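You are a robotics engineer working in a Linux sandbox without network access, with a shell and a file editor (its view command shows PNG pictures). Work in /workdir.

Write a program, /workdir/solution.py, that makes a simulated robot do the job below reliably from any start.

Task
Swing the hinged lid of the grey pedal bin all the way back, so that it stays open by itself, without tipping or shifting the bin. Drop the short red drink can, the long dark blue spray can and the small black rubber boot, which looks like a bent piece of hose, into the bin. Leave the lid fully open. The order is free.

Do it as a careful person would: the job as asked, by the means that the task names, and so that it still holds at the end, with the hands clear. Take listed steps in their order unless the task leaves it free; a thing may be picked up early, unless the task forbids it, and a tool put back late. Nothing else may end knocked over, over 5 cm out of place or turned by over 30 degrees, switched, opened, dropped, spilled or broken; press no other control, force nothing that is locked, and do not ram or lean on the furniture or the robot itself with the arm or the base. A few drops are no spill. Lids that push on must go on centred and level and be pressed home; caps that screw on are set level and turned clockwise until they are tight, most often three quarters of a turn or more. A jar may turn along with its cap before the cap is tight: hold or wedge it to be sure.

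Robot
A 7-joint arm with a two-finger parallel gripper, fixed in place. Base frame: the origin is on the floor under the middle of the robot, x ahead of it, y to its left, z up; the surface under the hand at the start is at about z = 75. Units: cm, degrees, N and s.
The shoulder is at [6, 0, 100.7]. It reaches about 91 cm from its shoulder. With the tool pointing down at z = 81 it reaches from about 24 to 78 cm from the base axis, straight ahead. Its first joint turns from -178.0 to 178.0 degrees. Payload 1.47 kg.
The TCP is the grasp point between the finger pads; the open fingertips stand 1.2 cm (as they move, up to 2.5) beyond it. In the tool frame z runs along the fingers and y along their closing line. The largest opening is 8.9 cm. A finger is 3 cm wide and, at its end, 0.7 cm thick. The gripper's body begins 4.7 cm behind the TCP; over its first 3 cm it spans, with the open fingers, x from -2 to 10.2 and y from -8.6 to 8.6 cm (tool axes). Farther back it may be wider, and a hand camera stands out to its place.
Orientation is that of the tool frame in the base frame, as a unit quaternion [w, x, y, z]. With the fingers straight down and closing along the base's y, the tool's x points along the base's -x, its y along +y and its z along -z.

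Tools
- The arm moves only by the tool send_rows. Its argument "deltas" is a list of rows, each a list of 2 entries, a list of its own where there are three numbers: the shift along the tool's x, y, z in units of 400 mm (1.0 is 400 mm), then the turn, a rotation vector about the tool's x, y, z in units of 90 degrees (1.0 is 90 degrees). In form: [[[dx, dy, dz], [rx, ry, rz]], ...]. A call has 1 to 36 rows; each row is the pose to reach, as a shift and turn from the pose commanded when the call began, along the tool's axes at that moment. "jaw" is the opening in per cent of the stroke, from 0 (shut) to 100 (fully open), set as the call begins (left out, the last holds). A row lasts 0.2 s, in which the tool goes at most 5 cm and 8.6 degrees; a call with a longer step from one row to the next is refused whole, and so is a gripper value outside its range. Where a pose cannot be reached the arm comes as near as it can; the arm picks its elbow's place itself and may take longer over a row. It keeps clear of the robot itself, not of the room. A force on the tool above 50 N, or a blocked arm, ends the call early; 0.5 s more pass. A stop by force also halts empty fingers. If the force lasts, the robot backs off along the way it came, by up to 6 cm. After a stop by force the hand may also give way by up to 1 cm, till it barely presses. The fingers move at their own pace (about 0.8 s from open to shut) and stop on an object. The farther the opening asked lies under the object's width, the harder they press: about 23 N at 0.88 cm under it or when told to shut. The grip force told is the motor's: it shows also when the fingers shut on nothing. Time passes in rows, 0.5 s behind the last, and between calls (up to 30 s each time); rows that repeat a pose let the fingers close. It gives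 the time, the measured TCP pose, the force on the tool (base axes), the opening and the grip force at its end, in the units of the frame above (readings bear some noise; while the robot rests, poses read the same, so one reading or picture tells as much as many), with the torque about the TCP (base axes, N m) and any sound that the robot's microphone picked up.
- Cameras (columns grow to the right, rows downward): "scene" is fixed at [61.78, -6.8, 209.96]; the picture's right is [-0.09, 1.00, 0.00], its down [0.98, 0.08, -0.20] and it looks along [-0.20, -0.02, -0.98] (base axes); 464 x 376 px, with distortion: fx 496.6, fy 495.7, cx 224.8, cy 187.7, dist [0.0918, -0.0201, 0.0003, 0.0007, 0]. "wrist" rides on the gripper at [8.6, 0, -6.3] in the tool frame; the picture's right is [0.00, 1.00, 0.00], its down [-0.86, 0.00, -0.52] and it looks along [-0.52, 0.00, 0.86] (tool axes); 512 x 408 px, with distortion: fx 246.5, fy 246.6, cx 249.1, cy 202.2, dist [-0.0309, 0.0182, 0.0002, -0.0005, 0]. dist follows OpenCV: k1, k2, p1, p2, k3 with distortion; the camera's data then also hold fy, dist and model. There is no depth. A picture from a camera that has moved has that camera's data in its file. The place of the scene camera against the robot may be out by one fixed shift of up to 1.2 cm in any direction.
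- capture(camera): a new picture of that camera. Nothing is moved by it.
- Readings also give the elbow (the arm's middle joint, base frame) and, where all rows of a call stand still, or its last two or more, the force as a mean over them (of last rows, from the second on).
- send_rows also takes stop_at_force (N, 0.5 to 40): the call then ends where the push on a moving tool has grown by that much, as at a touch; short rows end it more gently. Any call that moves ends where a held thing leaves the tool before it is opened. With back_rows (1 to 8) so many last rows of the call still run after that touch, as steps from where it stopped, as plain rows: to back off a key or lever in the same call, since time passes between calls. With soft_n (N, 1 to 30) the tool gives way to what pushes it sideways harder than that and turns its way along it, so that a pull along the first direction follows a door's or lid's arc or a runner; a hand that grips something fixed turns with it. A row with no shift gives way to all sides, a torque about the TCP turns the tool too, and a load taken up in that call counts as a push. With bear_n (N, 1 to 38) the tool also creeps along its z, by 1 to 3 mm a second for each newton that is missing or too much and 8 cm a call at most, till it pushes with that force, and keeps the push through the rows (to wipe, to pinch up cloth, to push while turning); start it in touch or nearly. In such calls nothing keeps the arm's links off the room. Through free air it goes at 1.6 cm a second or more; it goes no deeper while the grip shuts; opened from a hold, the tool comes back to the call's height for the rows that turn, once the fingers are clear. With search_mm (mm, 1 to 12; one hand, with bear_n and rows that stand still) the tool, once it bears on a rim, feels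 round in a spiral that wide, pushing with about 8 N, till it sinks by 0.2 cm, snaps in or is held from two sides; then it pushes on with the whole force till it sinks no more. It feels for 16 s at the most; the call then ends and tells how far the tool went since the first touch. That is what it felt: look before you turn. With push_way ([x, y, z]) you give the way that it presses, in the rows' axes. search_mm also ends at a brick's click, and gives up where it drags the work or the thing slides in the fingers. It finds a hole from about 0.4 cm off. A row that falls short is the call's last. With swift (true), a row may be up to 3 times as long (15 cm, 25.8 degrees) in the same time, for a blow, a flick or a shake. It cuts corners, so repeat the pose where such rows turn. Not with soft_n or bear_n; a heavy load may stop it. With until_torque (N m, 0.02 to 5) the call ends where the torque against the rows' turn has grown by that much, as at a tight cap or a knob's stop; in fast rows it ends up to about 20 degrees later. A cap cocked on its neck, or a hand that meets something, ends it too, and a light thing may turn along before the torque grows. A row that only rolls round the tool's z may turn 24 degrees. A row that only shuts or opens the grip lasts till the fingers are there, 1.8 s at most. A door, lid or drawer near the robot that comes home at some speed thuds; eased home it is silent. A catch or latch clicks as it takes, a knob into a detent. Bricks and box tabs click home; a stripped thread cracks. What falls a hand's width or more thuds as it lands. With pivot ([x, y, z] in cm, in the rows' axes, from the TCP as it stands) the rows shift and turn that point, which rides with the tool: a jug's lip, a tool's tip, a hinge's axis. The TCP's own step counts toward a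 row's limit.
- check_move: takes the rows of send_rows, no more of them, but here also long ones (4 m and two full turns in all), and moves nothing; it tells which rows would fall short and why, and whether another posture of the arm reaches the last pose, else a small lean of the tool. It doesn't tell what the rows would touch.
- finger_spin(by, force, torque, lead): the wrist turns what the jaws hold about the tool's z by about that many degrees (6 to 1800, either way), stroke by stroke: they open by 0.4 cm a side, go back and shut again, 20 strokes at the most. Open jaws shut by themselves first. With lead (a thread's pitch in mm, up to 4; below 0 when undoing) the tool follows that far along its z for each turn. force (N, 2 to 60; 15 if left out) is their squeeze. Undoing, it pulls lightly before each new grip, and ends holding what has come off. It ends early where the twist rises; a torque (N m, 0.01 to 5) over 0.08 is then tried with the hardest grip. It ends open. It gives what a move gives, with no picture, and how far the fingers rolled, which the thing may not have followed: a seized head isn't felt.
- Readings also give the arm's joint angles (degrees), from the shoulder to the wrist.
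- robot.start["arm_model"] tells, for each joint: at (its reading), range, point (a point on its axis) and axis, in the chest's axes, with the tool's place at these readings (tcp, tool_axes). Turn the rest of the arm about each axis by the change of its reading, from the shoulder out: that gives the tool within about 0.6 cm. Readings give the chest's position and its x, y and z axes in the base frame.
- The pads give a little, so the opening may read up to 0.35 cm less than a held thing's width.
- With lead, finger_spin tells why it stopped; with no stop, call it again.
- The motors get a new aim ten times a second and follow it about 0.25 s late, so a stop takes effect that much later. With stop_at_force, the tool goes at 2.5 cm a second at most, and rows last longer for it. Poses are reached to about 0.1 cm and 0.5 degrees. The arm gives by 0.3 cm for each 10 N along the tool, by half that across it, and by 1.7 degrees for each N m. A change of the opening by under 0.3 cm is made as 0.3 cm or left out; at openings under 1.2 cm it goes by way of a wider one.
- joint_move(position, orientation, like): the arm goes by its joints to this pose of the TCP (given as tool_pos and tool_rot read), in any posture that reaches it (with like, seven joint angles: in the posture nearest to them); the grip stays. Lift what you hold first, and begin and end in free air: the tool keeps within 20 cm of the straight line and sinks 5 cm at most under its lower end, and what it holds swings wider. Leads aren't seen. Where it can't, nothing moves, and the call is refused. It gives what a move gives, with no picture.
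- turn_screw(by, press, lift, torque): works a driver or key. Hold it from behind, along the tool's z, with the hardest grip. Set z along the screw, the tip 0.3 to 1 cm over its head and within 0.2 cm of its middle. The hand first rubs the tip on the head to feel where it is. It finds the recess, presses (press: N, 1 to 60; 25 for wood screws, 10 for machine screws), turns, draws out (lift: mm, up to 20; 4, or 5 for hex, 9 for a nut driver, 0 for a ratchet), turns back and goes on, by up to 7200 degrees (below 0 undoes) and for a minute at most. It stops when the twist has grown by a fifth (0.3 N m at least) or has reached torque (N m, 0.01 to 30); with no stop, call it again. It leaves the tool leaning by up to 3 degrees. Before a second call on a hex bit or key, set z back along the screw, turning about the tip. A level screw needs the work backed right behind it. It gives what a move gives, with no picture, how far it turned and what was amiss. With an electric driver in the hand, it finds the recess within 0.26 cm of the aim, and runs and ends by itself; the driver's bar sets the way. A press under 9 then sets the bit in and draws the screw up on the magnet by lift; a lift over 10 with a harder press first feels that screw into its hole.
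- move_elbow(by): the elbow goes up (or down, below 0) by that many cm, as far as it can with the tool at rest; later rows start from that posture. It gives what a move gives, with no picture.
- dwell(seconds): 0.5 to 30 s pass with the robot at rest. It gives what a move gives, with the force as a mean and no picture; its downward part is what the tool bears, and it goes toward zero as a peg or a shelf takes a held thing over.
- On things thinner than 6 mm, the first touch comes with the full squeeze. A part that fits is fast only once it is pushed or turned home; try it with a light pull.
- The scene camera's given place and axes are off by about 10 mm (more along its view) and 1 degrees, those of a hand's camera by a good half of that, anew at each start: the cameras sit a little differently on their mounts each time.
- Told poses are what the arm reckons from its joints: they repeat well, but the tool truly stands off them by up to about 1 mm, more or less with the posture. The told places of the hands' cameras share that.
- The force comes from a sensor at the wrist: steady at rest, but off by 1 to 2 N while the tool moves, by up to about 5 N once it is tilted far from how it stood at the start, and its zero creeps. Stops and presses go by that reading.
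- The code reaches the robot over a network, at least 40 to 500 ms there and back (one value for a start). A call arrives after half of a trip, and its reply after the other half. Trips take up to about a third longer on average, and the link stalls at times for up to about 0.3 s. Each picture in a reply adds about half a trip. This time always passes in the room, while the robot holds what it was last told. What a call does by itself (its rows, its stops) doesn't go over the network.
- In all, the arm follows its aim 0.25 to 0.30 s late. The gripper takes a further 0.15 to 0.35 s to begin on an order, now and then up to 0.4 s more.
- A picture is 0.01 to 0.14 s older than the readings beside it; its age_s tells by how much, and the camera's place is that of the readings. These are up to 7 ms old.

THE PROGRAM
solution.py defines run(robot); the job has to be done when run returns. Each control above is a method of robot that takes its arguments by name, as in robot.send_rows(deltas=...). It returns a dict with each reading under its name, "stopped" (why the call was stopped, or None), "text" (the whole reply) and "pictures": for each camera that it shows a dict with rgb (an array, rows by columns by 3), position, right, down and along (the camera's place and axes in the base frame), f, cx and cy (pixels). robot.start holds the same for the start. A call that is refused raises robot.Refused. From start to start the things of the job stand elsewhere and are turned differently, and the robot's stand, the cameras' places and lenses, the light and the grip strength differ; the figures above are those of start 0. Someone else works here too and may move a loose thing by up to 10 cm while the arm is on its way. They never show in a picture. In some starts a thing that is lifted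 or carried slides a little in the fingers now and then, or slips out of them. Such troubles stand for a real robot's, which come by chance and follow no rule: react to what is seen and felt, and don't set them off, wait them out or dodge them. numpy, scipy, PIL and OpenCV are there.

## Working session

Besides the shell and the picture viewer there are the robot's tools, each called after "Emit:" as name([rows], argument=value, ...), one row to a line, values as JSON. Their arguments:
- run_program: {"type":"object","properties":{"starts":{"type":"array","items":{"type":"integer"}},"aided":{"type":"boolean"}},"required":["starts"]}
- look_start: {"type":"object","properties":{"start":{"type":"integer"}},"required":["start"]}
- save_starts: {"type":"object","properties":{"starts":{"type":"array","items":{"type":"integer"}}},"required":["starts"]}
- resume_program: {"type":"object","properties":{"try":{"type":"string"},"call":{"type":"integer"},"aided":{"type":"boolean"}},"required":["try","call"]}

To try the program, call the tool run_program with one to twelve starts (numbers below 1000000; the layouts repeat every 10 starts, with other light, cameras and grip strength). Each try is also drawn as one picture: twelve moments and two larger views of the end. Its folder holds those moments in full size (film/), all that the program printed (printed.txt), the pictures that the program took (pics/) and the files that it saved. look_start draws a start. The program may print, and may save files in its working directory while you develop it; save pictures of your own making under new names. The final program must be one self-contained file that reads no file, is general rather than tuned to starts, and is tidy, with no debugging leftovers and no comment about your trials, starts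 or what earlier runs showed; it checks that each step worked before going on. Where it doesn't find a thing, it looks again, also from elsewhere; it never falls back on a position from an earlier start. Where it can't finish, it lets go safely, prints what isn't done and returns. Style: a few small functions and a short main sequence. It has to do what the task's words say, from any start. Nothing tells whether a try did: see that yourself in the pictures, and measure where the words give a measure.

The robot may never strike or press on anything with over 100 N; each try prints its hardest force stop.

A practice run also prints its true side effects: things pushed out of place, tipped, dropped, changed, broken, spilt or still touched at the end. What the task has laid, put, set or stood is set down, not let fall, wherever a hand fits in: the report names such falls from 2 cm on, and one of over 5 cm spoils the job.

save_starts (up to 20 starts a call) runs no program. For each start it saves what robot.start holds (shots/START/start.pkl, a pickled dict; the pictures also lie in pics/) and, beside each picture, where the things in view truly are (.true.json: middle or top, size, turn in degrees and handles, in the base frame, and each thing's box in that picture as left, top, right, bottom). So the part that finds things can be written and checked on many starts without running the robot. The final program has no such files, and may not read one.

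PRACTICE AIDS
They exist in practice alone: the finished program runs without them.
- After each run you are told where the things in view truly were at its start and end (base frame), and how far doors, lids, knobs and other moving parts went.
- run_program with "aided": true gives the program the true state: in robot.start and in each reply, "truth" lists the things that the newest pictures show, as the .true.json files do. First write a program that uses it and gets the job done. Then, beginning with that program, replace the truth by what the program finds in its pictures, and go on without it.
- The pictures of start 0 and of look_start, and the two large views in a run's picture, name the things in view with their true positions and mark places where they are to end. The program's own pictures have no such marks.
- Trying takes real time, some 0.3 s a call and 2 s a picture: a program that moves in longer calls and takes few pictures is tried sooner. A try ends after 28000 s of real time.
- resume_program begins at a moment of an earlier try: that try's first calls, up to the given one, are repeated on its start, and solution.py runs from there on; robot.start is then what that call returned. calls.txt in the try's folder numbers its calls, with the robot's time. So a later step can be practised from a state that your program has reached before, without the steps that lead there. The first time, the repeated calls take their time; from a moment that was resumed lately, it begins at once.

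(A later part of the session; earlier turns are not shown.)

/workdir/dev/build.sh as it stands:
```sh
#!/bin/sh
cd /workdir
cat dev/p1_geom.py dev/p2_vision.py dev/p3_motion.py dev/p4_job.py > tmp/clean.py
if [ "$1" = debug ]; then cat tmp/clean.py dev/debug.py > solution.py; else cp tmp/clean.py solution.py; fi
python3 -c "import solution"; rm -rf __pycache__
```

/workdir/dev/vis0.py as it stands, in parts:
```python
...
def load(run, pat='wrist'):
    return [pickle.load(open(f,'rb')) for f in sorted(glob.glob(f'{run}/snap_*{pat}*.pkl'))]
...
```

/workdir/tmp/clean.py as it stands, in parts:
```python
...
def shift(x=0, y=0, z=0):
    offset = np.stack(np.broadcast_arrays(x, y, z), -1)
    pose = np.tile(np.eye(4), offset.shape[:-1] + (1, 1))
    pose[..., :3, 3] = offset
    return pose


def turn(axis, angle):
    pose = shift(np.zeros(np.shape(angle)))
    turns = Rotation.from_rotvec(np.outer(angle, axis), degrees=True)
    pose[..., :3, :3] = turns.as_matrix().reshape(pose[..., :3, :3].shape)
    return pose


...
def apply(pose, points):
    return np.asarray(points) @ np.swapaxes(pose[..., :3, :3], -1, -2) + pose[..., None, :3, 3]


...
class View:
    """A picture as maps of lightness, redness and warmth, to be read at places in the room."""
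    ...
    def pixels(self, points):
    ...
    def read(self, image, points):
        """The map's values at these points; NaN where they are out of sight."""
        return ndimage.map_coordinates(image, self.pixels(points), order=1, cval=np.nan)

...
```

```bash
cd /workdir && sed -n 1,50p runs/011_start2/printed.txt | cut -c1-330; echo ......; sed -n 182,215p runs/011_start2/printed.txt | cut -c1-330
```

```text
   cap 1 scene open_lid [('pedal', [59.9, -20.0, 111.3], -0.0, None), ('drink', [45.4, 18.0, 78.2], 58.0, 0), ('bent ', [61.2, 28.7, 76.4], 95.0, 11), ('spray', [71.3, 0.0, 77.8], 164.0, 0)]
 spot_lid 0.4s [ 59.11 -17.67]
 plan 0.0s (array([ 40.16, -11.36, 126.  ]), 'z', array([ 0.77, -0.26, -0.59]), 'x', array([ 0.56, -0.19,  0.81]), array([ -2., -56.,  -8., 136., -19.,  47.,  14.]))
 route 0.0s (2, 'gap', np.float64(3.5))
   joint t=2.1 p=[ 34.2  -2.2 123.9] q=[ 62 -53 -26 107 -28 106 -99] dq=2.0 F=[1.1, 0.3, -0.8] T=[-0.03, 0.13, 0.0] gap=8.88 stop=None 
   joint t=3.6 p=[ 36.5  -3.4 125. ] q=[ 41 -54 -20 116 -24  86 -62] dq=1.5 F=[2.2, 0.6, -1.0] T=[-0.08, 0.22, -0.03] gap=8.88 stop=None 
   joint t=5.2 p=[ 38.8  -6.4 125.8] q=[ 19 -55 -14 126 -21  66 -24] dq=1.1 F=[3.4, 0.6, -1.8] T=[-0.09, 0.21, -0.1] gap=8.88 stop=None 
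   joint t=6.7 p=[ 40.1 -11.4 126. ] q=[ -3 -56  -8 136 -18  47  14] dq=0.6 F=[3.8, 1.1, -2.4] T=[-0.19, 0.07, -0.28] gap=8.88 stop=None 
   cap 2 wrist find_bin [('pedal', [59.9, -20.0, 111.3], -0.0, None), ('drink', [45.4, 18.0, 78.2], 58.0, 0), ('bent ', [61.2, 28.7, 76.4], 95.0, 11), ('spray', [71.3, 0.0, 77.8], 164.0, 0)]
 camera_offset 1.1s [-0.69  0.6   0.75]
 spot_lid 0.3s [ 60.   -19.89]
 fit_bin 0.0s (array([ 59.8 , -19.57,  75.  ,   0.78]), 0.75)
 plan 0.3s (array([ 69.44, -19.43, 134.24]), 'z', array([ 0.9 ,  0.01, -0.44]), 'x', array([0.44, 0.01, 0.9 ]), array([  6., -70., -55., 165., -29.,  16., -25.]))
 route 0.0s (2, 'gap', np.float64(3.3))
   joint t=9.9 p=[ 39. -20. 117.] q=[  1 -63 -31 151 -23  32  -6] dq=1.0 F=[3.8, 0.9, -2.3] T=[-0.14, 0.02, -0.21] gap=8.88 stop=None 
   joint t=11.2 p=[ 39.1 -19.8 107.1] q=[  6 -70 -55 165 -28  16 -26] dq=1.0 F=[3.7, 0.7, -2.4] T=[-0.04, -0.08, -0.09] gap=8.88 stop=None 
   cap 3 wrist look_at_band [('pedal', [59.9, -20.0, 111.3], -0.0, None), ('drink', [45.4, 18.0, 78.2], 58.0, 0), ('bent ', [61.2, 28.7, 76.4], 95.0, 11), ('spray', [71.3, 0.0, 77.8], 164.0, 0), ('pedal', [45.0, -20.0, 78.9], -0.0, None), ('pedal', [60.0, -20.0, 92.2], -90.0, 0)]
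 camera_offset 1.2s [-0.7   0.61  0.75]
 fit_bin 0.0s (array([ 59.91, -20.06,  75.  ,   0.78]), 0.6)
 plan 0.3s (array([ 69.54, -19.93, 134.24]), 'z', array([ 0.9 ,  0.01, -0.44]), 'x', array([0.44, 0.01, 0.9 ]), array([  7., -69., -56., 164., -28.,  16., -26.]))
   send_ t=15.8 p=[ 39.  -19.8 107.1] q=[  6 -70 -55 165 -28  16 -26] F=[3.6, 0.4, -2.5] T=[-0.02, -0.11, -0.06] gap=0.0 stop=None 
   send_ t=18.6 p=[ 44.1 -20.2 107.4] q=[ 16 -57 -57 160 -26   6 -23] F=[3.8, 0.7, -2.3] T=[-0.05, -0.06, -0.09] gap=0.0 stop=None 
   send_ t=24.1 p=[ 46.4 -20.3 118.2] q=[ 20 -55 -45 144 -20  19 -17] F=[1.2, 0.9, -2.7] T=[-0.06, -0.09, -0.12] gap=0.0 stop=stopped in row 8: the force on the tool changed by as much as was asked; the commanded pose now lies on the row's line, as far along as the tool got ["stopped in row 8: the force on the tool changed by as
Trouble with the lid: stopped in row 8: the force on the tool changed by as much as was asked; the commanded pose now lies on the row's line, as far along as the tool got.
   send_ t=26.5 p=[ 39.2 -20.3 107. ] q=[  7 -69 -55 164 -26  16 -28] F=[3.7, 0.7, -2.4] T=[-0.04, -0.07, -0.1] gap=0.0 stop=None ['heard: thud']
   send_ t=29.5 p=[ 39.2 -20.3 107. ] q=[  7 -69 -55 164 -26  16 -28] F=[4.1, 0.7, -2.6] T=[-0.04, -0.09, -0.09] gap=8.88 stop=None 
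   cap 4 scene open_lid [('pedal', [59.9, -20.0, 111.3], -0.0, None), ('drink', [45.4, 18.0, 78.2], 58.0, 0), ('bent ', [61.2, 28.7, 76.4], 95.0, 11), ('spray', [71.3, 0.0, 77.8], 164.0, 0), ('pedal', [45.0, -20.0, 78.9], -0.0, None), ('pedal', [60.0, -20.0, 92.2], -90.0, 0)]
 spot_lid 0.3s [ 59.11 -17.67]
 plan 0.0s (array([ 40.16, -11.36, 126.  ]), 'z', array([ 0.77, -0.26, -0.59]), 'x', array([ 0.56, -0.19,  0.81]), array([ -5., -56.,  -7., 137., -15.,  46.,  11.]))
 route 0.0s (2, 'gap', np.float64(3.2))
   joint t=31.3 p=[ 39.  -20.2 117.4] q=[  0 -62 -31 150 -20  31  -9] dq=0.9 F=[4.2, 0.8, -2.6] T=[-0.11, 0.0, -0.19] gap=8.88 stop=None 
   joint t=32.6 p=[ 40.2 -11.4 126. ] q=[ -6 -56  -7 137 -15  46  12] dq=0.4 F=[3.7, 0.7, -2.3] T=[-0.15, 0.06, -0.22] gap=8.88 stop=None 
   cap 5 wrist find_bin [('pedal', [59.9, -20.0, 111.3], -0.0, None), ('drink', [45.4, 18.0, 78.2], 58.0, 0), ('bent ', [61.2, 28.7, 76.4], 95.0, 11), ('spray', [71.3, 0.0, 77.8], 164.0, 0)]
 spot_lid 0.2s [ 60. -20.]
 fit_bin 0.0s (array([ 59.82, -19.61,  75.  ,   0.68]), 0.76)
 plan 0.3s (array([ 69.46, -19.5 , 134.24]), 'z', array([ 0.9 ,  0.01, -0.44]), 'x', array([0.44, 0.01, 0.9 ]), array([  5., -69., -54., 165., -25.,  16., -28.]))
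 route 0.0s (2, 'gap', np.float64(3.2))
   joint t=34.5 p=[ 38.9 -19.9 117.2] q=[ -1 -62 -30 151 -19  30  -9] dq=1.0 F=[3.6, 1.0, -2.8] T=[-0.15, -0.05, -0.21] gap=8.88 stop=None 
   joint t=35.7 p=[ 39.1 -19.8 107. ] q=[  5 -68 -53 166 -23  15 -29] dq=1.4 F=[3.7, 0.8, -2.8] T=[-0.04, -0.13, -0.11] gap=8.88 stop=None 
   cap 6 wrist look_at_band [('pedal', [59.9, -20.0, 111.3], -0.0, None), ('drink', [45.4, 18.0, 78.2], 58.0, 0), ('bent ', [61.2, 28.7, 76.4], 95.0, 11), ('spray', [71.3, 0.0, 77.8], 164.0, 0), ('pedal', [45.0, -20.0, 78.9], -0.0, None), ('pedal', [60.0, -20.0, 92.2], -90.0, 0)]
 fit_bin 0.0s (array([ 59.9 , -20.08,  75.  ,   0.68]), 0.6)
 plan 0.3s (array([ 69.53, -19.97, 134.24]), 'z', array([ 0.9 ,  0.01, -0.44]), 'x', array([0.44, 0.01, 0.9 ]), array([  6., -68., -54., 165., -24.,  15., -29.]))
   send_ t=39.4 p=[ 39.1 -19.9 107. ] q=[  5 -68 -53 166 -23  15 -29] F=[3.7, 0.9, -2.7] T=[-0.06, -0.12, -0.13] gap=0.0 stop=None 
   send_ t=42.2 p=[ 44.  -20.2 107.5] q=[ 16 -57 -55 160 -21   6 -27] F=[3.5, 1.3, -2.4] T=[-0.08, -0.09, -0.17] gap=0.0 stop=None 
   send_ t=47.5 p=[ 46.2 -20.3 117.8] q=[ 18 -54 -44 145 -16  18 -20] F=[0.6, 0.2, -2.7] T=[-0.03, -0.11, -0.05] gap=0.0 stop=stopped in row 8: the force on the tool changed by as much as was asked; the commanded pose now lies on the row's line, as far along as the tool got ["stopped in row 8: the force on the tool changed by as
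Trouble with the lid: stopped in row 8: the force on the tool changed by as much as was asked; the commanded pose now lies on the row's line, as far along as the tool got.
   send_ t=49.9 p=[ 39.2 -20.2 107. ] q=[  5 -67 -53 165 -22  15 -30] F=[3.1, 0.8, -2.6] T=[-0.04, -0.13, -0.11] gap=0.0 stop=None ['heard: thud']
   send_ t=52.8 p=[ 39.2 -20.3 107. ] q=[  5 -67 -53 165 -21  15 -30] F=[3.6, 0.7, -2.8] T=[-0.05, -0.15, -0.1] gap=8.88 stop=None 
   cap 7 scene open_lid [('pedal', [59.9, -20.0, 111.3], -0.0, None), ('drink', [45.4, 18.0, 78.2], 58.0, 0), ('bent ', [61.2, 28.7, 76.4], 95.0, 11), ('spray', [71.3, 0.0, 77.8], 164.0, 0), ('pedal', [45.0, -20.0, 78.9], -0.0, None), ('pedal', [60.0, -20.0, 92.2], -90.0, 0)]
 spot_lid 0.2s [ 59.11 -17.67]
......
   send_ t=197.5 p=[ 39.4 -20.3 106.9] q=[  6 -67 -54 165 -21  14 -31] F=[3.6, 0.9, -2.8] T=[-0.05, -0.14, -0.13] gap=0.0 stop=None ['heard: thud']
   send_ t=200.5 p=[ 39.4 -20.3 107. ] q=[  5 -67 -53 165 -21  14 -31] F=[3.9, 0.9, -2.8] T=[-0.07, -0.12, -0.14] gap=8.88 stop=None 
   cap 25 scene open_lid [('pedal', [59.9, -20.0, 111.3], -0.0, None), ('drink', [45.4, 18.0, 78.2], 58.0, 0), ('bent ', [61.2, 28.7, 76.4], 95.0, 11), ('spray', [71.3, 0.0, 77.8], 164.0, 0), ('pedal', [45.0, -20.0, 78.9], -0.0, None), ('pedal', [60.0, -20.0, 92.2], -90.0, 0)]
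 spot_lid 0.5s [ 59.11 -17.67]
 plan 0.0s (array([ 40.16, -11.36, 126.  ]), 'z', array([ 0.77, -0.26, -0.59]), 'x', array([ 0.56, -0.19,  0.81]), array([ -8., -56.,  -5., 137., -12.,  45.,   9.]))
 route 0.0s (2, 'gap', np.float64(3.2))
   joint t=202.5 p=[ 39.1 -20.  117.5] q=[ -2 -61 -29 151 -16  30 -11] dq=0.7 F=[3.4, 0.9, -2.5] T=[-0.14, -0.05, -0.2] gap=8.88 stop=None 
   joint t=203.8 p=[ 40.2 -11.4 126. ] q=[ -8 -56  -6 137 -12  45   9] dq=0.3 F=[4.2, 1.0, -2.6] T=[-0.2, 0.06, -0.27] gap=8.88 stop=None 
   cap 26 wrist find_bin [('pedal', [59.9, -20.0, 111.3], -0.0, None), ('drink', [45.4, 18.0, 78.2], 58.0, 0), ('bent ', [61.2, 28.7, 76.4], 95.0, 11), ('spray', [71.3, 0.0, 77.8], 164.0, 0)]
 spot_lid 0.3s [ 60.   -19.89]
 fit_bin 0.0s (array([ 59.81, -19.36,  75.  ,   1.78]), 0.75)
 plan 0.2s (array([ 69.44, -19.06, 134.24]), 'z', array([ 0.9 ,  0.03, -0.44]), 'x', array([0.44, 0.01, 0.9 ]), array([  6., -69., -54., 165., -23.,  17., -30.]))
 route 0.0s (2, 'gap', np.float64(3.1))
   joint t=205.9 p=[ 38.7 -20.2 117.6] q=[ -1 -62 -30 151 -17  31 -11] dq=0.1 F=[4.1, 1.1, -2.5] T=[-0.15, 0.0, -0.23] gap=8.88 stop=None 
   joint t=207.3 p=[ 39.1 -20.  107. ] q=[  6 -69 -54 165 -22  16 -32] dq=1.8 F=[3.7, 1.3, -2.9] T=[-0.08, -0.15, -0.17] gap=8.88 stop=None 
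   cap 27 wrist look_at_band [('pedal', [59.9, -20.0, 111.3], -0.0, None), ('drink', [45.4, 18.0, 78.2], 58.0, 0), ('bent ', [61.2, 28.7, 76.4], 95.0, 11), ('spray', [71.3, 0.0, 77.8], 164.0, 0), ('pedal', [45.0, -20.0, 78.9], -0.0, None), ('pedal', [60.0, -20.0, 92.2], -90.0, 0)]
 fit_bin 0.0s (array([ 59.9 , -20.09,  75.  ,   1.78]), 0.59)
 plan 0.3s (array([ 69.53, -19.79, 134.24]), 'z', array([ 0.9 ,  0.03, -0.44]), 'x', array([0.44, 0.01, 0.9 ]), array([  7., -68., -55., 164., -22.,  17., -32.]))
   send_ t=211.0 p=[ 39.1 -20.  107.1] q=[  6 -69 -54 165 -22  16 -31] F=[3.8, 0.9, -2.7] T=[-0.05, -0.12, -0.11] gap=0.0 stop=None 
   send_ t=213.8 p=[ 44.  -20.5 107.5] q=[ 16 -58 -56 159 -20   8 -30] F=[3.9, 0.5, -2.5] T=[-0.03, -0.08, -0.07] gap=0.0 stop=None 
   send_ t=230.8 p=[ 69.4 -19.9 134.4] q=[  92  -18 -100   81    2   33  -21] F=[3.6, 0.8, -2.4] T=[-0.06, -0.09, -0.12] gap=0.0 stop=None 
   send_ t=250.7 p=[ 65.1 -19.9 137.4] q=[ 68 -13 -80  83  10  38 -26] F=[3.9, 1.2, -2.9] T=[-0.08, -0.11, -0.15] gap=0.0 stop=None 
   send_ t=253.9 p=[ 65.  -20.  137.5] q=[ 68 -13 -81  83  10  38 -26] F=[3.9, 0.6, -3.0] T=[-0.04, -0.15, -0.1] gap=8.85 stop=None 
 plan 0.0s (array([ 45.9 , -20.52, 134.  ]), 'z', array([ 0.93,  0.03, -0.37]), 'x', array([0.37, 0.01, 0.93]), array([ 23., -50., -36., 120., -10.,  35., -18.]))
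 route 0.0s (2, 'gap', np.float64(5.9))
   joint t=255.2 p=[ 57.4 -23.7 131.8] q=[ 45 -31 -58 102   1  37 -23] dq=1.4 F=[3.9, 1.3, -2.6] T=[-0.06, -0.08, -0.12] gap=8.85 stop=None 
   joint t=256.6 p=[ 45.9 -20.5 134. ] q=[ 22 -50 -36 120  -9  35 -19] dq=1.3 F=[3.8, 0.8, -3.0] T=[-0.04, -0.2, -0.1] gap=8.85 stop=None 
   cap 28 wrist check_lid [('pedal', [74.8, -20.0, 122.4], 94.0, None), ('drink', [45.4, 18.0, 78.2], 58.0, 0), ('waste', [60.0, -20.0, 77.4], -90.0, None), ('bent ', [61.2, 28.7, 76.4], 95.0, 11), ('spray', [71.3, 0.0, 77.8], 164.0, 0)]
 fit_bin 0.0s (array([ 59.79, -19.92,  75.  ,   1.78]), 0.88)
 plan 0.0s (array([ 38.71,  15.03, 126.  ]), 'z', array([ 0.61,  0.28, -0.74]), 'x', array([0.68, 0.31, 0.67]), array([ 25., -47.,  -0., 125.,  -0.,  60.,   0.]))
 route 0.0s (2, 'gap', np.float64(5.8))
   joint t=259.1 p=[ 38.8  15.  126. ] q=[ 24 -47   0 125   1  60   0] dq=0.7 F=[2.3, 0.3, -1.7] T=[0.03, 0.1, 0.06] gap=8.85 stop=None 
   cap 29 wrist look_at_table [('pedal', [74.8, -20.0, 122.4], 94.0, None), ('drink', [45.4, 18.0, 78.2], 58.0, 0), ('bent ', [61.2, 28.7, 76.4], 95.0, 11), ('spray', [71.3, 0.0, 77.8], 164.0, 0)]
 locate 0.1s ('spray can', (array([ 70.68,  -0.07,  77.8 , -18.33]), 0.83, ''))
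```

```bash
cd /workdir && for s in 1 2 3 4 5 6 7 8 9 10; do echo == $s; grep -n -B3 -m1 "Trouble with the lid\|cap . wrist check_lid" runs/011_start$s/printed.txt | cut -c1-260; done; ls runs/011_start2 | head -80
```

```text
== 1
27- route 0.0s (2, 'gap', np.float64(5.2))
28-   joint t=73.3 p=[ 55.9 -19.1 135. ] q=[ 46 -38 -52 104  -6  37 -19] dq=1.6 F=[-0.8, -0.1, 0.3] T=[0.02, -0.03, -0.01] gap=8.88 stop=None 
29-   joint t=75.0 p=[ 45.8 -15.3 134. ] q=[ 16 -50 -27 126 -10  32 -11] dq=1.5 F=[-0.4, 0.2, 0.3] T=[0.02, 0.01, -0.02] gap=8.88 stop=None 
30:   cap 4 wrist check_lid [('pedal', [74.8, -15.0, 122.4], 94.0, None), ('drink', [59.8, 30.4, 78.2], 129.0, 0), ('waste', [60.0, -15.0, 77.4], -90.0, None), ('bent ', [44.6, 29.9, 76.4], -68.0, 11), ('spray', [58.9, 6.2, 77.8], 16.0, 0)]
== 2
21-   send_ t=15.8 p=[ 39.  -19.8 107.1] q=[  6 -70 -55 165 -28  16 -26] F=[3.6, 0.4, -2.5] T=[-0.02, -0.11, -0.06] gap=0.0 stop=None 
22-   send_ t=18.6 p=[ 44.1 -20.2 107.4] q=[ 16 -57 -57 160 -26   6 -23] F=[3.8, 0.7, -2.3] T=[-0.05, -0.06, -0.09] gap=0.0 stop=None 
23-   send_ t=24.1 p=[ 46.4 -20.3 118.2] q=[ 20 -55 -45 144 -20  19 -17] F=[1.2, 0.9, -2.7] T=[-0.06, -0.09, -0.12] gap=0.0 stop=stopped in row 8: the force on the tool changed by as much as was asked; the commanded pose now lies on the row's line, as far alon
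24:Trouble with the lid: stopped in row 8: the force on the tool changed by as much as was asked; the commanded pose now lies on the row's line, as far along as the tool got.
== 3
21-   send_ t=16.9 p=[ 34.8 -24.7 107. ] q=[  2 -76 -60 161 -26  27 -36] F=[-1.1, 0.9, 0.7] T=[-0.07, 0.0, -0.13] gap=0.0 stop=None 
22-   send_ t=19.8 p=[ 39.  -25.  107.5] q=[ 10 -68 -60 158 -25  19 -33] F=[-0.7, 0.6, 0.2] T=[-0.05, -0.03, -0.09] gap=0.0 stop=None 
23-   send_ t=25.2 p=[ 41.3 -25.  118. ] q=[ 15 -63 -48 144 -19  27 -26] F=[-4.2, 1.2, 0.4] T=[-0.06, -0.03, -0.09] gap=0.0 stop=stopped in row 8: the force on the tool changed by as much as was asked; the commanded pose now lies on the row's line, as far alon
24:Trouble with the lid: stopped in row 8: the force on the tool changed by as much as was asked; the commanded pose now lies on the row's line, as far along as the tool got.
== 4
33- route 0.0s (2, 'gap', np.float64(4.3))
34-   joint t=81.1 p=[ 23.3 -54.4 138.1] q=[-82  -6  -4  85  55  59 -60] dq=7.0 F=[-0.6, 1.0, 2.0] T=[0.1, 0.17, -0.06] gap=8.89 stop=None 
35-   joint t=82.6 p=[ 18.2 -46.6 133.9] q=[-94 -27   2 111  59  54 -66] dq=4.7 F=[-0.5, 1.2, 1.7] T=[0.1, 0.13, -0.08] gap=8.89 stop=None 
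36:   cap 4 wrist check_lid [('pedal', [38.7, -67.0, 122.4], 94.0, None), ('drink', [44.8, -25.6, 78.2], -111.0, 0), ('waste', [28.3, -56.6, 77.4], -135.0, None), ('bent ', [63.1, -20.9, 76.4], 111.0, 11), ('spray', [58.1, -57.2, 77.8], 136.0, 0)]
== 5
27- route 0.0s (2, 'gap', np.float64(5.8))
28-   joint t=70.5 p=[ 57.2 -23.6 132.1] q=[ 46 -32 -58 102  -2  36 -20] dq=1.5 F=[0.6, 0.8, -0.5] T=[-0.04, -0.01, -0.08] gap=8.88 stop=None 
29-   joint t=72.1 p=[ 45.8 -20.3 134.1] q=[ 22 -50 -36 121 -10  35 -17] dq=0.8 F=[0.3, 0.7, -0.6] T=[-0.03, -0.07, -0.09] gap=8.88 stop=None 
30:   cap 4 wrist check_lid [('pedal', [74.8, -20.0, 122.4], 94.0, None), ('drink', [46.0, 0.1, 78.2], -178.0, 0), ('waste', [60.0, -20.0, 77.4], -90.0, None), ('bent ', [52.1, 44.3, 76.4], 113.0, 11), ('spray', [64.9, 22.6, 77.8], -72.0, 0)]
== 6
27- route 0.0s (2, 'gap', np.float64(5.3))
28-   joint t=61.9 p=[ 56. -19. 135.] q=[ 47 -38 -52 103  -7  38 -19] dq=1.8 F=[0.0, -0.4, -0.2] T=[0.05, 0.01, 0.05] gap=8.88 stop=None 
29-   joint t=63.4 p=[ 45.9 -15.2 134. ] q=[ 17 -50 -28 126 -11  32 -10] dq=0.8 F=[0.0, -0.3, -0.4] T=[0.04, -0.03, 0.05] gap=8.88 stop=None 
30:   cap 4 wrist check_lid [('pedal', [74.8, -15.0, 122.4], 94.0, None), ('drink', [57.4, 13.2, 78.2], 36.0, 0), ('waste', [60.0, -15.0, 77.4], -90.0, None), ('bent ', [65.5, 41.4, 76.4], -178.0, 11), ('spray', [80.0, 10.3, 77.8], -148.0, 0)]
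== 7
21-   send_ t=16.2 p=[ 39.4 -20.2 107. ] q=[  8 -69 -56 164 -27  17 -28] F=[0.7, 0.3, 3.6] T=[-0.04, 0.56, -0.04] gap=0.0 stop=None 
22-   send_ t=19.0 p=[ 44.1 -20.6 107.6] q=[ 18 -58 -58 159 -25   8 -26] F=[0.5, 0.6, 3.6] T=[-0.05, 0.55, -0.07] gap=0.0 stop=None 
23-   send_ t=24.4 p=[ 46.2 -20.5 117.9] q=[ 21 -56 -46 144 -20  20 -19] F=[-2.1, 1.0, 3.4] T=[-0.06, 0.57, -0.06] gap=0.0 stop=stopped in row 8: the force on the tool changed by as much as was asked; the commanded pose now lies on the row's line, as far along
24:Trouble with the lid: stopped in row 8: the force on the tool changed by as much as was asked; the commanded pose now lies on the row's line, as far along as the tool got.
== 8
23-   send_ t=22.8 p=[ 42.4   6.3 107.1] q=[  1 -49 -11 160  65  46 -96] F=[0.0, 0.0, -0.4] T=[0.0, -0.04, 0.02] gap=0.0 stop=None 
24-   send_ t=25.8 p=[ 45.5   9.7 107.6] q=[  6 -41  -7 155  73  40 -97] F=[0.2, -0.1, -0.1] T=[-0.01, -0.02, 0.05] gap=0.0 stop=None 
25-   send_ t=31.6 p=[ 47.1  11.4 118.3] q=[  4 -40  -2 141  62  45 -79] F=[-3.1, -2.4, 0.5] T=[-0.04, -0.02, 0.01] gap=0.0 stop=stopped in row 8: the force on the tool changed by as much as was asked; the commanded pose now lies on the row's line, as far alon
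26:Trouble with the lid: stopped in row 8: the force on the tool changed by as much as was asked; the commanded pose now lies on the row's line, as far along as the tool got.
== 9
26- plan 0.0s (array([ 50.18,  14.72, 134.  ]), 'z', array([ 0.65,  0.67, -0.37]), 'x', array([0.26, 0.27, 0.93]), array([ 34., -34., -18., 117.,  34.,  39., -48.]))
27- route 0.0s (2, 'gap', np.float64(8.3))
28-   joint t=78.3 p=[ 50.1  14.8 134. ] q=[ 34 -34 -18 118  34  38 -48] dq=0.6 F=[-0.8, -1.3, -0.3] T=[0.12, -0.07, 0.05] gap=8.88 stop=None 
29:   cap 4 wrist check_lid [('pedal', [70.6, 35.2, 122.4], 94.0, None), ('drink', [44.8, 38.0, 78.2], 71.0, 0), ('waste', [60.1, 24.8, 77.4], -45.0, None), ('bent ', [27.9, 55.7, 76.4], -82.0, 11), ('spray', [62.2, 51.9, 77.8], 41.0, 0)]
== 10
21-   send_ t=16.5 p=[ 39.4 -25.2 107.1] q=[ 17 -76 -67 155 -45  24 -20] F=[-0.4, 1.1, 0.7] T=[-0.06, 0.08, -0.18] gap=0.0 stop=None 
22-   send_ t=19.3 p=[ 44.1 -25.5 107.5] q=[ 26 -66 -69 150 -45  16 -16] F=[-0.3, 1.0, 0.7] T=[-0.05, 0.09, -0.16] gap=0.0 stop=None 
23-   send_ t=24.8 p=[ 46.4 -25.4 118.2] q=[ 32 -64 -56 136 -38  28 -12] F=[-4.3, 1.3, 1.3] T=[-0.03, 0.06, -0.1] gap=0.0 stop=stopped in row 8: the force on the tool changed by as much as was asked; the commanded pose now lies on the row's line, as far along 
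24:Trouble with the lid: stopped in row 8: the force on the tool changed by as much as was asked; the commanded pose now lies on the row's line, as far along as the tool got.
calls.txt
film
film.png
pics
printed.txt
snap_01_scene_open_lid.pkl
snap_02_wrist_find_bin.pkl
snap_03_wrist_look_at_band.pkl
snap_04_scene_open_lid.pkl
snap_05_wrist_find_bin.pkl
snap_06_wrist_look_at_band.pkl
snap_07_scene_open_lid.pkl
snap_08_wrist_find_bin.pkl
snap_09_wrist_look_at_band.pkl
snap_10_scene_open_lid.pkl
snap_11_wrist_find_bin.pkl
snap_12_wrist_look_at_band.pkl
snap_13_scene_open_lid.pkl
snap_14_wrist_find_bin.pkl
snap_15_wrist_look_at_band.pkl
snap_16_scene_open_lid.pkl
snap_17_wrist_find_bin.pkl
snap_18_wrist_look_at_band.pkl
snap_19_scene_open_lid.pkl
snap_20_wrist_find_bin.pkl
snap_21_wrist_look_at_band.pkl
snap_22_scene_open_lid.pkl
snap_23_wrist_find_bin.pkl
snap_24_wrist_look_at_band.pkl
snap_25_scene_open_lid.pkl
snap_26_wrist_find_bin.pkl
snap_27_wrist_look_at_band.pkl
snap_28_wrist_check_lid.pkl
snap_29_wrist_look_at_table.pkl
snap_30_wrist_look_at_table.pkl
snap_31_wrist_look_at_table.pkl
snap_32_wrist_look_at_table.pkl
snap_33_wrist_check_lid.pkl
snap_34_wrist_look_at_table.pkl
snap_35_wrist_look_at_table.pkl
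snap_36_wrist_look_at_table.pkl
snap_37_wrist_look_at_table.pkl
snap_38_wrist_check_lid.pkl
snap_39_wrist_look_at_table.pkl
snap_40_wrist_look_at_table.pkl
snap_41_wrist_look_at_table.pkl
snap_42_wrist_look_at_table.pkl
snap_43_wrist_look_at_table.pkl
snap_44_wrist_look_at_table.pkl
snap_45_wrist_check_lid.pkl
snap_46_wrist_look_at_table.pkl
solution.py
```

```bash
cd /workdir && cat dev/e2.py dev/e3.py | cut -c1-220; ls runs; ls runs/011_start2/film runs/011_start2/pics | head -40; python3 - <<'E'
import pickle,json
S=pickle.load(open('runs/011_start2/snap_03_wrist_look_at_band.pkl','rb'))
for t in S['truth']: print(t)
S=pickle.load(open('runs/011_start2/snap_28_wrist_check_lid.pkl','rb'))
for t in S['truth']: print(t)
from PIL import Image
import numpy as np
a=pickle.load(open('runs/011_start2/snap_03_wrist_look_at_band.pkl','rb'))['pic']['rgb']
b=S['pic']['rgb']
Image.fromarray(np.hstack([a,b])).resize((2048,816),Image.LANCZOS).save('tmp/v.png')
E
```

```text
def run(robot):
    a = Arm(robot)
    a.snap('scene')
    L = a.truth['pedal bin lid']; c = np.array(L['centre']); piv = np.array(L['pivot']); h = np.array(L['handles'][0])
    u = unit((piv - c) * [1,1,0]); v = np.cross(UP, u)
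    def aim(pitch, d=u):
        z = np.cos(np.radians(pitch)) * d - np.sin(np.radians(pitch)) * UP
        return frame(z, UP + d)
    def to(p, R):
        az = np.degrees(np.arctan2(p[1], p[0] - 6))
        q, ok = ik(p, R, [az, -20, 0, 100, 0, 60, 0]); print('plan', q, ok)
        a.jmove(p, R, q)
    to(h - 10 * u + 12 * UP, aim(35)); a.snap(tag='bin')
    to(h - 6 * u + 12 * UP + 12 * v, aim(35, unit(u - 0.5 * v))); a.snap(tag='bin')
    to(h - 6 * u + 12 * UP - 12 * v, aim(35, unit(u + 0.5 * v))); a.snap(tag='bin')
    to(h - 3 * u + 14 * UP, aim(50)); a.snap(tag='bin')
    to(h - 8 * u + 2 * UP, aim(15)); a.snap(tag='bin'); a.snap('scene')
    def hook(deg, r, pitch):
        R = aim(pitch); t = np.radians(deg)
        tip = piv - r * np.cos(t) * u + r * np.sin(t) * UP
        return tip - R @ [1.3, 0, 2.5], R
    a.follow([hook(-5, 31, 10)], jaw=0); a.snap(tag='bin')
    a.follow([hook(-5, 25.7, 10)], step=1)
    a.follow([hook(d, 25.7, 10 - d / 6) for d in range(-4, 16, 2)]); a.snap(); print(a.truth['pedal bin lid'])
    a.follow([hook(d, 25.3, 10 - d / 6) for d in range(16, 50, 3)]); a.snap(); print(a.truth['pedal bin lid'])
    a.follow([hook(d, 25.3, 10 - d / 6) for d in range(50, 77, 3)]); a.snap(); print(a.truth['pedal bin lid'])
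    for d in (80, 83, 86, 89):
        a.follow([hook(d, 25.3, 10 - d / 6)], step=0.4); a.snap(); print(a.truth['pedal bin lid'])
    a.go(a.p - 12 * u, a.R, jaw=100); a.snap(tag='open'); a.snap('scene'); print(a.truth['pedal bin lid'])
    to(h - 10 * u + 12 * UP, aim(35)); a.snap(tag='open')
    to(h + 2 * u + 12 * UP, aim(45)); a.snap(tag='open')
    to(h + 8 * u + 10 * UP, aim(50)); a.snap(tag='open'); a.snap('scene')
    to(h - 10 * u + 14 * UP, aim(35))
    to(h - 10 * u + 14 * UP + 30 * v, aim(50)); a.snap(tag='wide')
    for name in ('drink can', 'bent boot', 'spray can'):
        T = a.truth[name]; p = np.array(T['centre']); d = turn(UP, T['yaw']) @ [1, 0, 0]
        if d @ (p - [6, 0, 0]) < 0: d = -d
        to(p + 25 * UP, frame(-UP, d)); a.snap(tag=name[:4])
        a.go(p + 12 * UP, frame(-UP, d)); a.snap(tag=name[:4]); a.snap('scene')
        a.go(p + 25 * UP, frame(-UP, d))
def run(robot):
    a = Arm(robot)
    L = a.truth['pedal bin lid']; piv = np.array(L['pivot']); ax = unit(L['axis'])
    u = np.cross(ax, UP); v = ax; C = (piv - 12.5 * u) * [1, 1, 0]
    def aim(pitch, d=u):
        z = np.cos(np.radians(pitch)) * d - np.sin(np.radians(pitch)) * UP
        return frame(z, UP + d)
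    def to(p, R, sw=0):
        az = np.degrees(np.arctan2(p[1], p[0] - 6))
        q, ok = ik(p, R, [az - sw, -20, sw, 100, 0, 60, 0])
        if ok: a.jmove(p, R, q)
        return ok
    d = unit(C - [6, 0, 0])
    to(C - 22 * d + 124 * UP, aim(38, d)); a.snap(tag='bin'); a.snap('scene')
    to(C - 22 * u + 116 * UP, aim(25)); a.snap(tag='bin'); a.snap('scene')
    def hook(deg, r, pitch):
        R = aim(pitch); t = np.radians(deg)
        tip = piv - r * np.cos(t) * u + r * np.sin(t) * UP
        return tip - R @ [1.4, 0, 2.5], R
    a.follow([hook(-5, 31, 10)], jaw=0); a.snap(tag='hook')
    a.follow([hook(-5, 25.6, 10)], step=1)
    a.follow([hook(d, np.interp(d, [8, 20], [25.6, 24.5]), 10 - d / 9) for d in range(-4, 89, 4)])
    out = []
    for dg in (89, 90, 91, 92, 92.5, 93, 93.5, 94, 94.5, 95, 95.5):
        a.follow([hook(dg, 24.5, 0)], step=0.4)
        r = robot.dwell(seconds=0.5); a.snap('scene' if dg in (90, 95.5) else 'wrist') if dg in (90, 93, 93.5, 94, 95.5) else None
        out.append((dg, round(float((a.p - piv) @ u), 2), round(float(np.array(r['force']) @ u), 2), r['ft_torque'], a.truth['pedal bin lid']['now'], a.truth['pedal bin lid']['pivot']))
    a.go(a.p - 14 * u, a.R, jaw=100); a.snap(tag='open'); print(a.truth['pedal bin lid'])
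    to(C - 14 * u + 134 * UP, aim(20)); a.snap(tag='open')
    to(C - 22 * u + 124 * UP, aim(38)); a.snap(tag='open')
    rng = np.random.default_rng(int(abs(a.robot.start['pictures']['scene']['f'])))
    to(C - 25 * u + 30 * v + 120 * UP, aim(50)); a.snap(tag='wide')
    for k in range(7):
        p = C + rng.uniform(-15, 5) * u + rng.uniform(36, 55) * v + rng.uniform(92, 105) * UP
        d = unit((p - [6, 0, 0]) * [1, 1, 0])
        R = turn(d, rng.uniform(-35, 35)) @ aim(rng.uniform(35, 90), d) @ turn(UP, rng.uniform(-90, 90))
        if to(p, R, rng.uniform(-50, 20)): a.snap('scene')
    for o in out: print(o)
002_start0
003_start0
004_start13
004_start4
004_start6
004_start9
009_start0
010_start0
011_start1
011_start10
011_start2
011_start3
011_start4
011_start5
011_start6
011_start7
011_start8
011_start9
runs/011_start2/film:
00_0s.png
01_19s.png
02_42s.png
03_60s.png
04_80s.png
05_102s.png
06_131s.png
07_163s.png
08_198s.png
09_243s.png
10_326s.png
11_388s.png

runs/011_start2/pics:
000_scene.json
000_scene.png
000_wrist.json
000_wrist.png
001_scene.json
001_scene.png
007_wrist.json
007_wrist.png
011_wrist.json
011_wrist.png
020_scene.json
020_scene.png
023_wrist.json
023_wrist.png
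027_wrist.json
027_wrist.png
036_scene.json
036_scene.png
039_wrist.json
039_wrist.png
044_wrist.json
044_wrist.png
053_scene.json
053_scene.png
059_wrist.json
{'name': 'pedal bin lid', 'centre': [59.9, -20.0, 111.3], 'handles': [[46.3, -20.0, 110.1]], 'moves': 'turns', 'axis': [0.0, 1.0, 0.0], 'pivot': [72.5, -20.0, 109.9], 'now': -0.0, 'shut_open': [0.0, 94.0]}
{'name': 'drink can', 'centre': [45.4, 18.0, 78.2], 'size': [6.6, 6.3, 6.5], 'yaw': 58.0, 'tilt': 0, 'foot_top_z': [75.0, 81.5]}
{'name': 'bent boot', 'centre': [61.2, 28.7, 76.4], 'size': [10.5, 5.9, 3.2], 'yaw': 95.0, 'tilt': 11, 'foot_top_z': [74.0, 78.7]}
{'name': 'spray can', 'centre': [71.3, 0.0, 77.8], 'size': [20.6, 5.5, 5.7], 'yaw': 164.0, 'tilt': 0, 'foot_top_z': [75.0, 80.7]}
{'name': 'pedal', 'centre': [45.0, -20.0, 78.9], 'handles': [[44.7, -20.0, 79.4]], 'moves': 'turns', 'axis': [0.0, -1.0, 0.0], 'pivot': [69.5, -20.0, 78.6], 'now': -0.0, 'shut_open': [0.0, 6.0]}
{'name': 'pedal bin', 'centre': [60.0, -20.0, 92.2], 'size': [25.0, 25.0, 34.5], 'yaw': -90.0, 'tilt': 0, 'foot_top_z': [75.0, 109.5]}
{'name': 'pedal bin lid', 'centre': [74.8, -20.0, 122.4], 'handles': [[74.5, -20.0, 136.0]], 'moves': 'turns', 'axis': [0.0, 1.0, 0.0], 'pivot': [72.5, -20.0, 109.9], 'now': 94.0, 'shut_open': [0.0, 94.0]}
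{'name': 'drink can', 'centre': [45.4, 18.0, 78.2], 'size': [6.6, 6.3, 6.5], 'yaw': 58.0, 'tilt': 0, 'foot_top_z': [75.0, 81.5]}
{'name': 'waste bin', 'top': [60.0, -20.0, 77.4], 'size': [17.6, 17.6], 'yaw': -90.0}
{'name': 'bent boot', 'centre': [61.2, 28.7, 76.4], 'size': [10.5, 5.9, 3.2], 'yaw': 95.0, 'tilt': 11, 'foot_top_z': [74.0, 78.7]}
{'name': 'spray can', 'centre': [71.3, 0.0, 77.8], 'size': [20.6, 5.5, 5.7], 'yaw': 164.0, 'tilt': 0, 'foot_top_z': [75.0, 80.7]}
```

View /workdir/tmp/v.png

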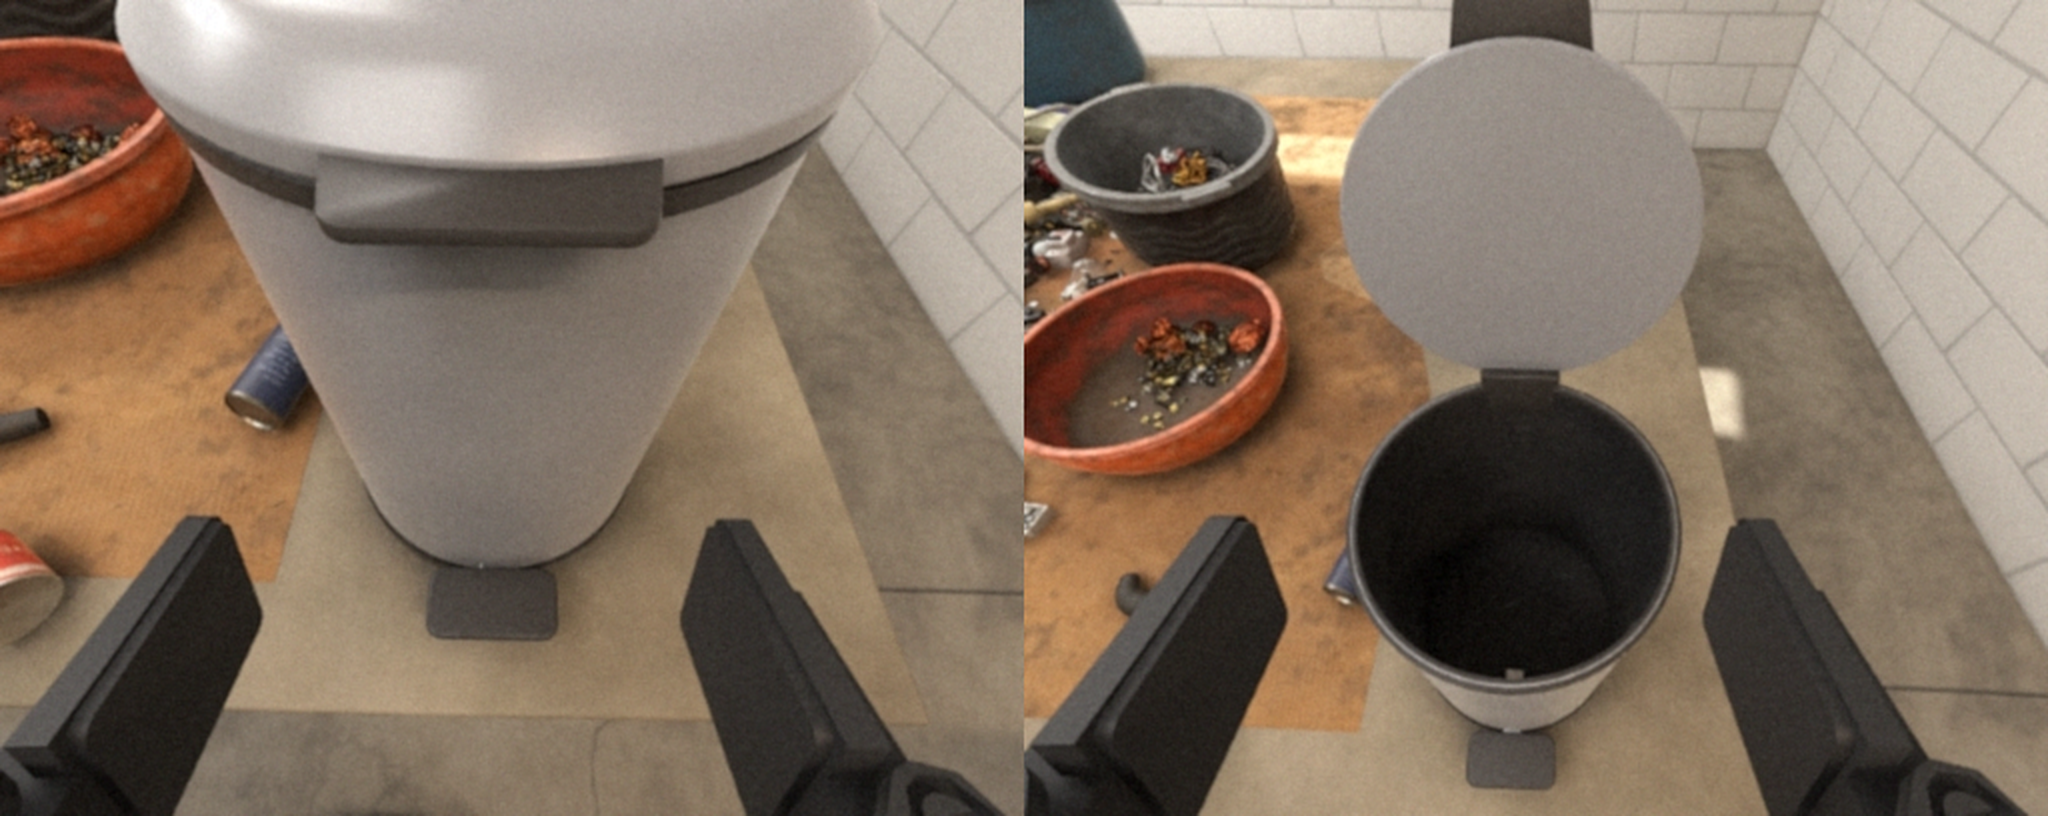

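```bash
cd /workdir && dev/build.sh debug && cat > tmp/t_tab.py <<'E'
import pickle,glob,sys
exec(open('tmp/clean.py').read())
from PIL import Image
out=[]
for f in ['runs/011_start2/snap_03_wrist_look_at_band.pkl','runs/011_start2/snap_02_wrist_find_bin.pkl','runs/011_start8/snap_03_wrist_look_at_band.pkl']+sorted(glob.glob('runs/011_start2/*check_lid*'))[:1]:
    S=pickle.load(open(f,'rb'))
    off=pickle.load(open(sorted(glob.glob(f.rsplit('/',1)[0]+'/*check_lid*'))[0],'rb'))['offset']
    v=View(S['pic'],S['tool'],off,0)
    L=[t for t in S['truth'] if t['name']=='pedal bin lid'][0]
    ax=np.array(L['axis']); u=np.cross(ax,Z); piv=np.array(L['pivot'])
    P=shift(*piv)@turn(Z,np.degrees(np.arctan2(u[1],u[0])))@turn(Y,L['now'])
    im=cv2.resize(S['pic']['rgb'],None,fx=4,fy=4,interpolation=cv2.INTER_CUBIC)
    for r in (25,26,27,27.5,28):
        for y in (-3.5,-2,0,2,3.5):
            p=v.pixels(apply(P,[[-r,y,0.4 if L['now']<10 else 0]]))[:,0]
            cv2.circle(im,(int(p[1]*4+2),int(p[0]*4+2)),3,(255,0,0) if r==int(r) else (0,255,0),-1)
    c=v.pixels(apply(P,[[-26,0,0]]))[:,0]*4
    y0=int(np.clip(c[0]-250,0,im.shape[0]-500)); x0=int(np.clip(c[1]-450,0,im.shape[1]-900))
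    out.append(im[y0:y0+500,x0:x0+900])
Image.fromarray(np.vstack([np.hstack(out[:2]),np.hstack(out[2:4])])).save('tmp/v.png')
E
python3 tmp/t_tab.py; for s in 1 2 3 4 5 6 7 8 9 10; do grep -A2 -m1 "cap . wrist look_at_band" runs/011_start$s/printed.txt | tail -1;  grep -A4 -m1 "cap . wrist look_at_band" runs/011_start$s/printed.txt | grep plan | cut -c1-200; done
```

```text
 fit_bin 0.0s (array([ 59.86, -15.25,  75.  ,  -0.01]), 0.63)
 plan 0.3s (array([ 69.43, -15.31, 134.24]), 'z', array([ 0.88,  0.2 , -0.44]), 'x', array([0.43, 0.1 , 0.9 ]), array([ 12., -78., -57., 165., -26.,  26., -32.]))
 fit_bin 0.0s (array([ 59.91, -20.06,  75.  ,   0.78]), 0.6)
 plan 0.3s (array([ 69.54, -19.93, 134.24]), 'z', array([ 0.9 ,  0.01, -0.44]), 'x', array([0.44, 0.01, 0.9 ]), array([  7., -69., -56., 164., -28.,  16., -26.]))
 fit_bin 0.0s (array([ 54.97, -24.89,  75.  ,   0.41]), 0.55)
 plan 0.4s (array([ 64.61, -24.82, 134.24]), 'z', array([ 0.9 ,  0.01, -0.44]), 'x', array([0.44, 0.  , 0.9 ]), array([  1., -77., -60., 160., -26.,  28., -36.]))
 fit_bin 0.0s (array([ 28.26, -56.37,  75.  , -44.24]), 0.64)
 plan 0.3s (array([ 35.08, -63.1 , 134.24]), 'z', array([ 0.77, -0.47, -0.44]), 'x', array([ 0.37, -0.23,  0.9 ]), array([ -94.,  -26.,  -10.,  144.,   69.,   61., -109.]))
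 fit_bin 0.0s (array([ 59.87, -20.03,  75.  ,   1.12]), 0.58)
 plan 0.3s (array([ 69.51, -19.85, 134.24]), 'z', array([ 0.9 ,  0.02, -0.44]), 'x', array([0.44, 0.01, 0.9 ]), array([  7., -69., -56., 164., -27.,  17., -27.]))
 fit_bin 0.0s (array([ 59.96, -15.11,  75.  ,   0.46]), 0.6)
 plan 0.3s (array([ 69.54, -15.09, 134.24]), 'z', array([ 0.87,  0.21, -0.44]), 'x', array([0.43, 0.1 , 0.9 ]), array([ 13., -78., -57., 164., -27.,  27., -32.]))
 fit_bin 0.0s (array([ 59.88, -20.06,  75.  ,   1.86]), 0.57)
 plan 0.3s (array([ 69.51, -19.75, 134.24]), 'z', array([ 0.9 ,  0.03, -0.44]), 'x', array([0.44, 0.01, 0.9 ]), array([  8., -70., -57., 163., -27.,  17., -29.]))
 fit_bin 0.0s (array([56.36, 21.32, 75.  , 47.15]), 0.55)
 plan 0.3s (array([ 62.91,  28.39, 134.24]), 'z', array([ 0.61,  0.66, -0.44]), 'x', array([0.3 , 0.32, 0.9 ]), array([  0., -49., -11., 160.,  64.,  47., -95.]))
 fit_bin 0.0s (array([59.92, 24.77, 75.  , 45.89]), 0.63)
 plan 0.2s (array([ 66.63,  31.69, 134.24]), 'z', array([ 0.63,  0.65, -0.44]), 'x', array([0.31, 0.31, 0.9 ]), array([ 32., -47., -25., 159.,  58.,  22., -87.]))
 fit_bin 0.0s (array([ 59.91, -24.94,  75.  ,   1.82]), 0.62)
 plan 0.3s (array([ 69.54, -24.64, 134.24]), 'z', array([ 0.9 ,  0.03, -0.44]), 'x', array([0.44, 0.01, 0.9 ]), array([ 17., -77., -67., 154., -45.,  25., -21.]))
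```

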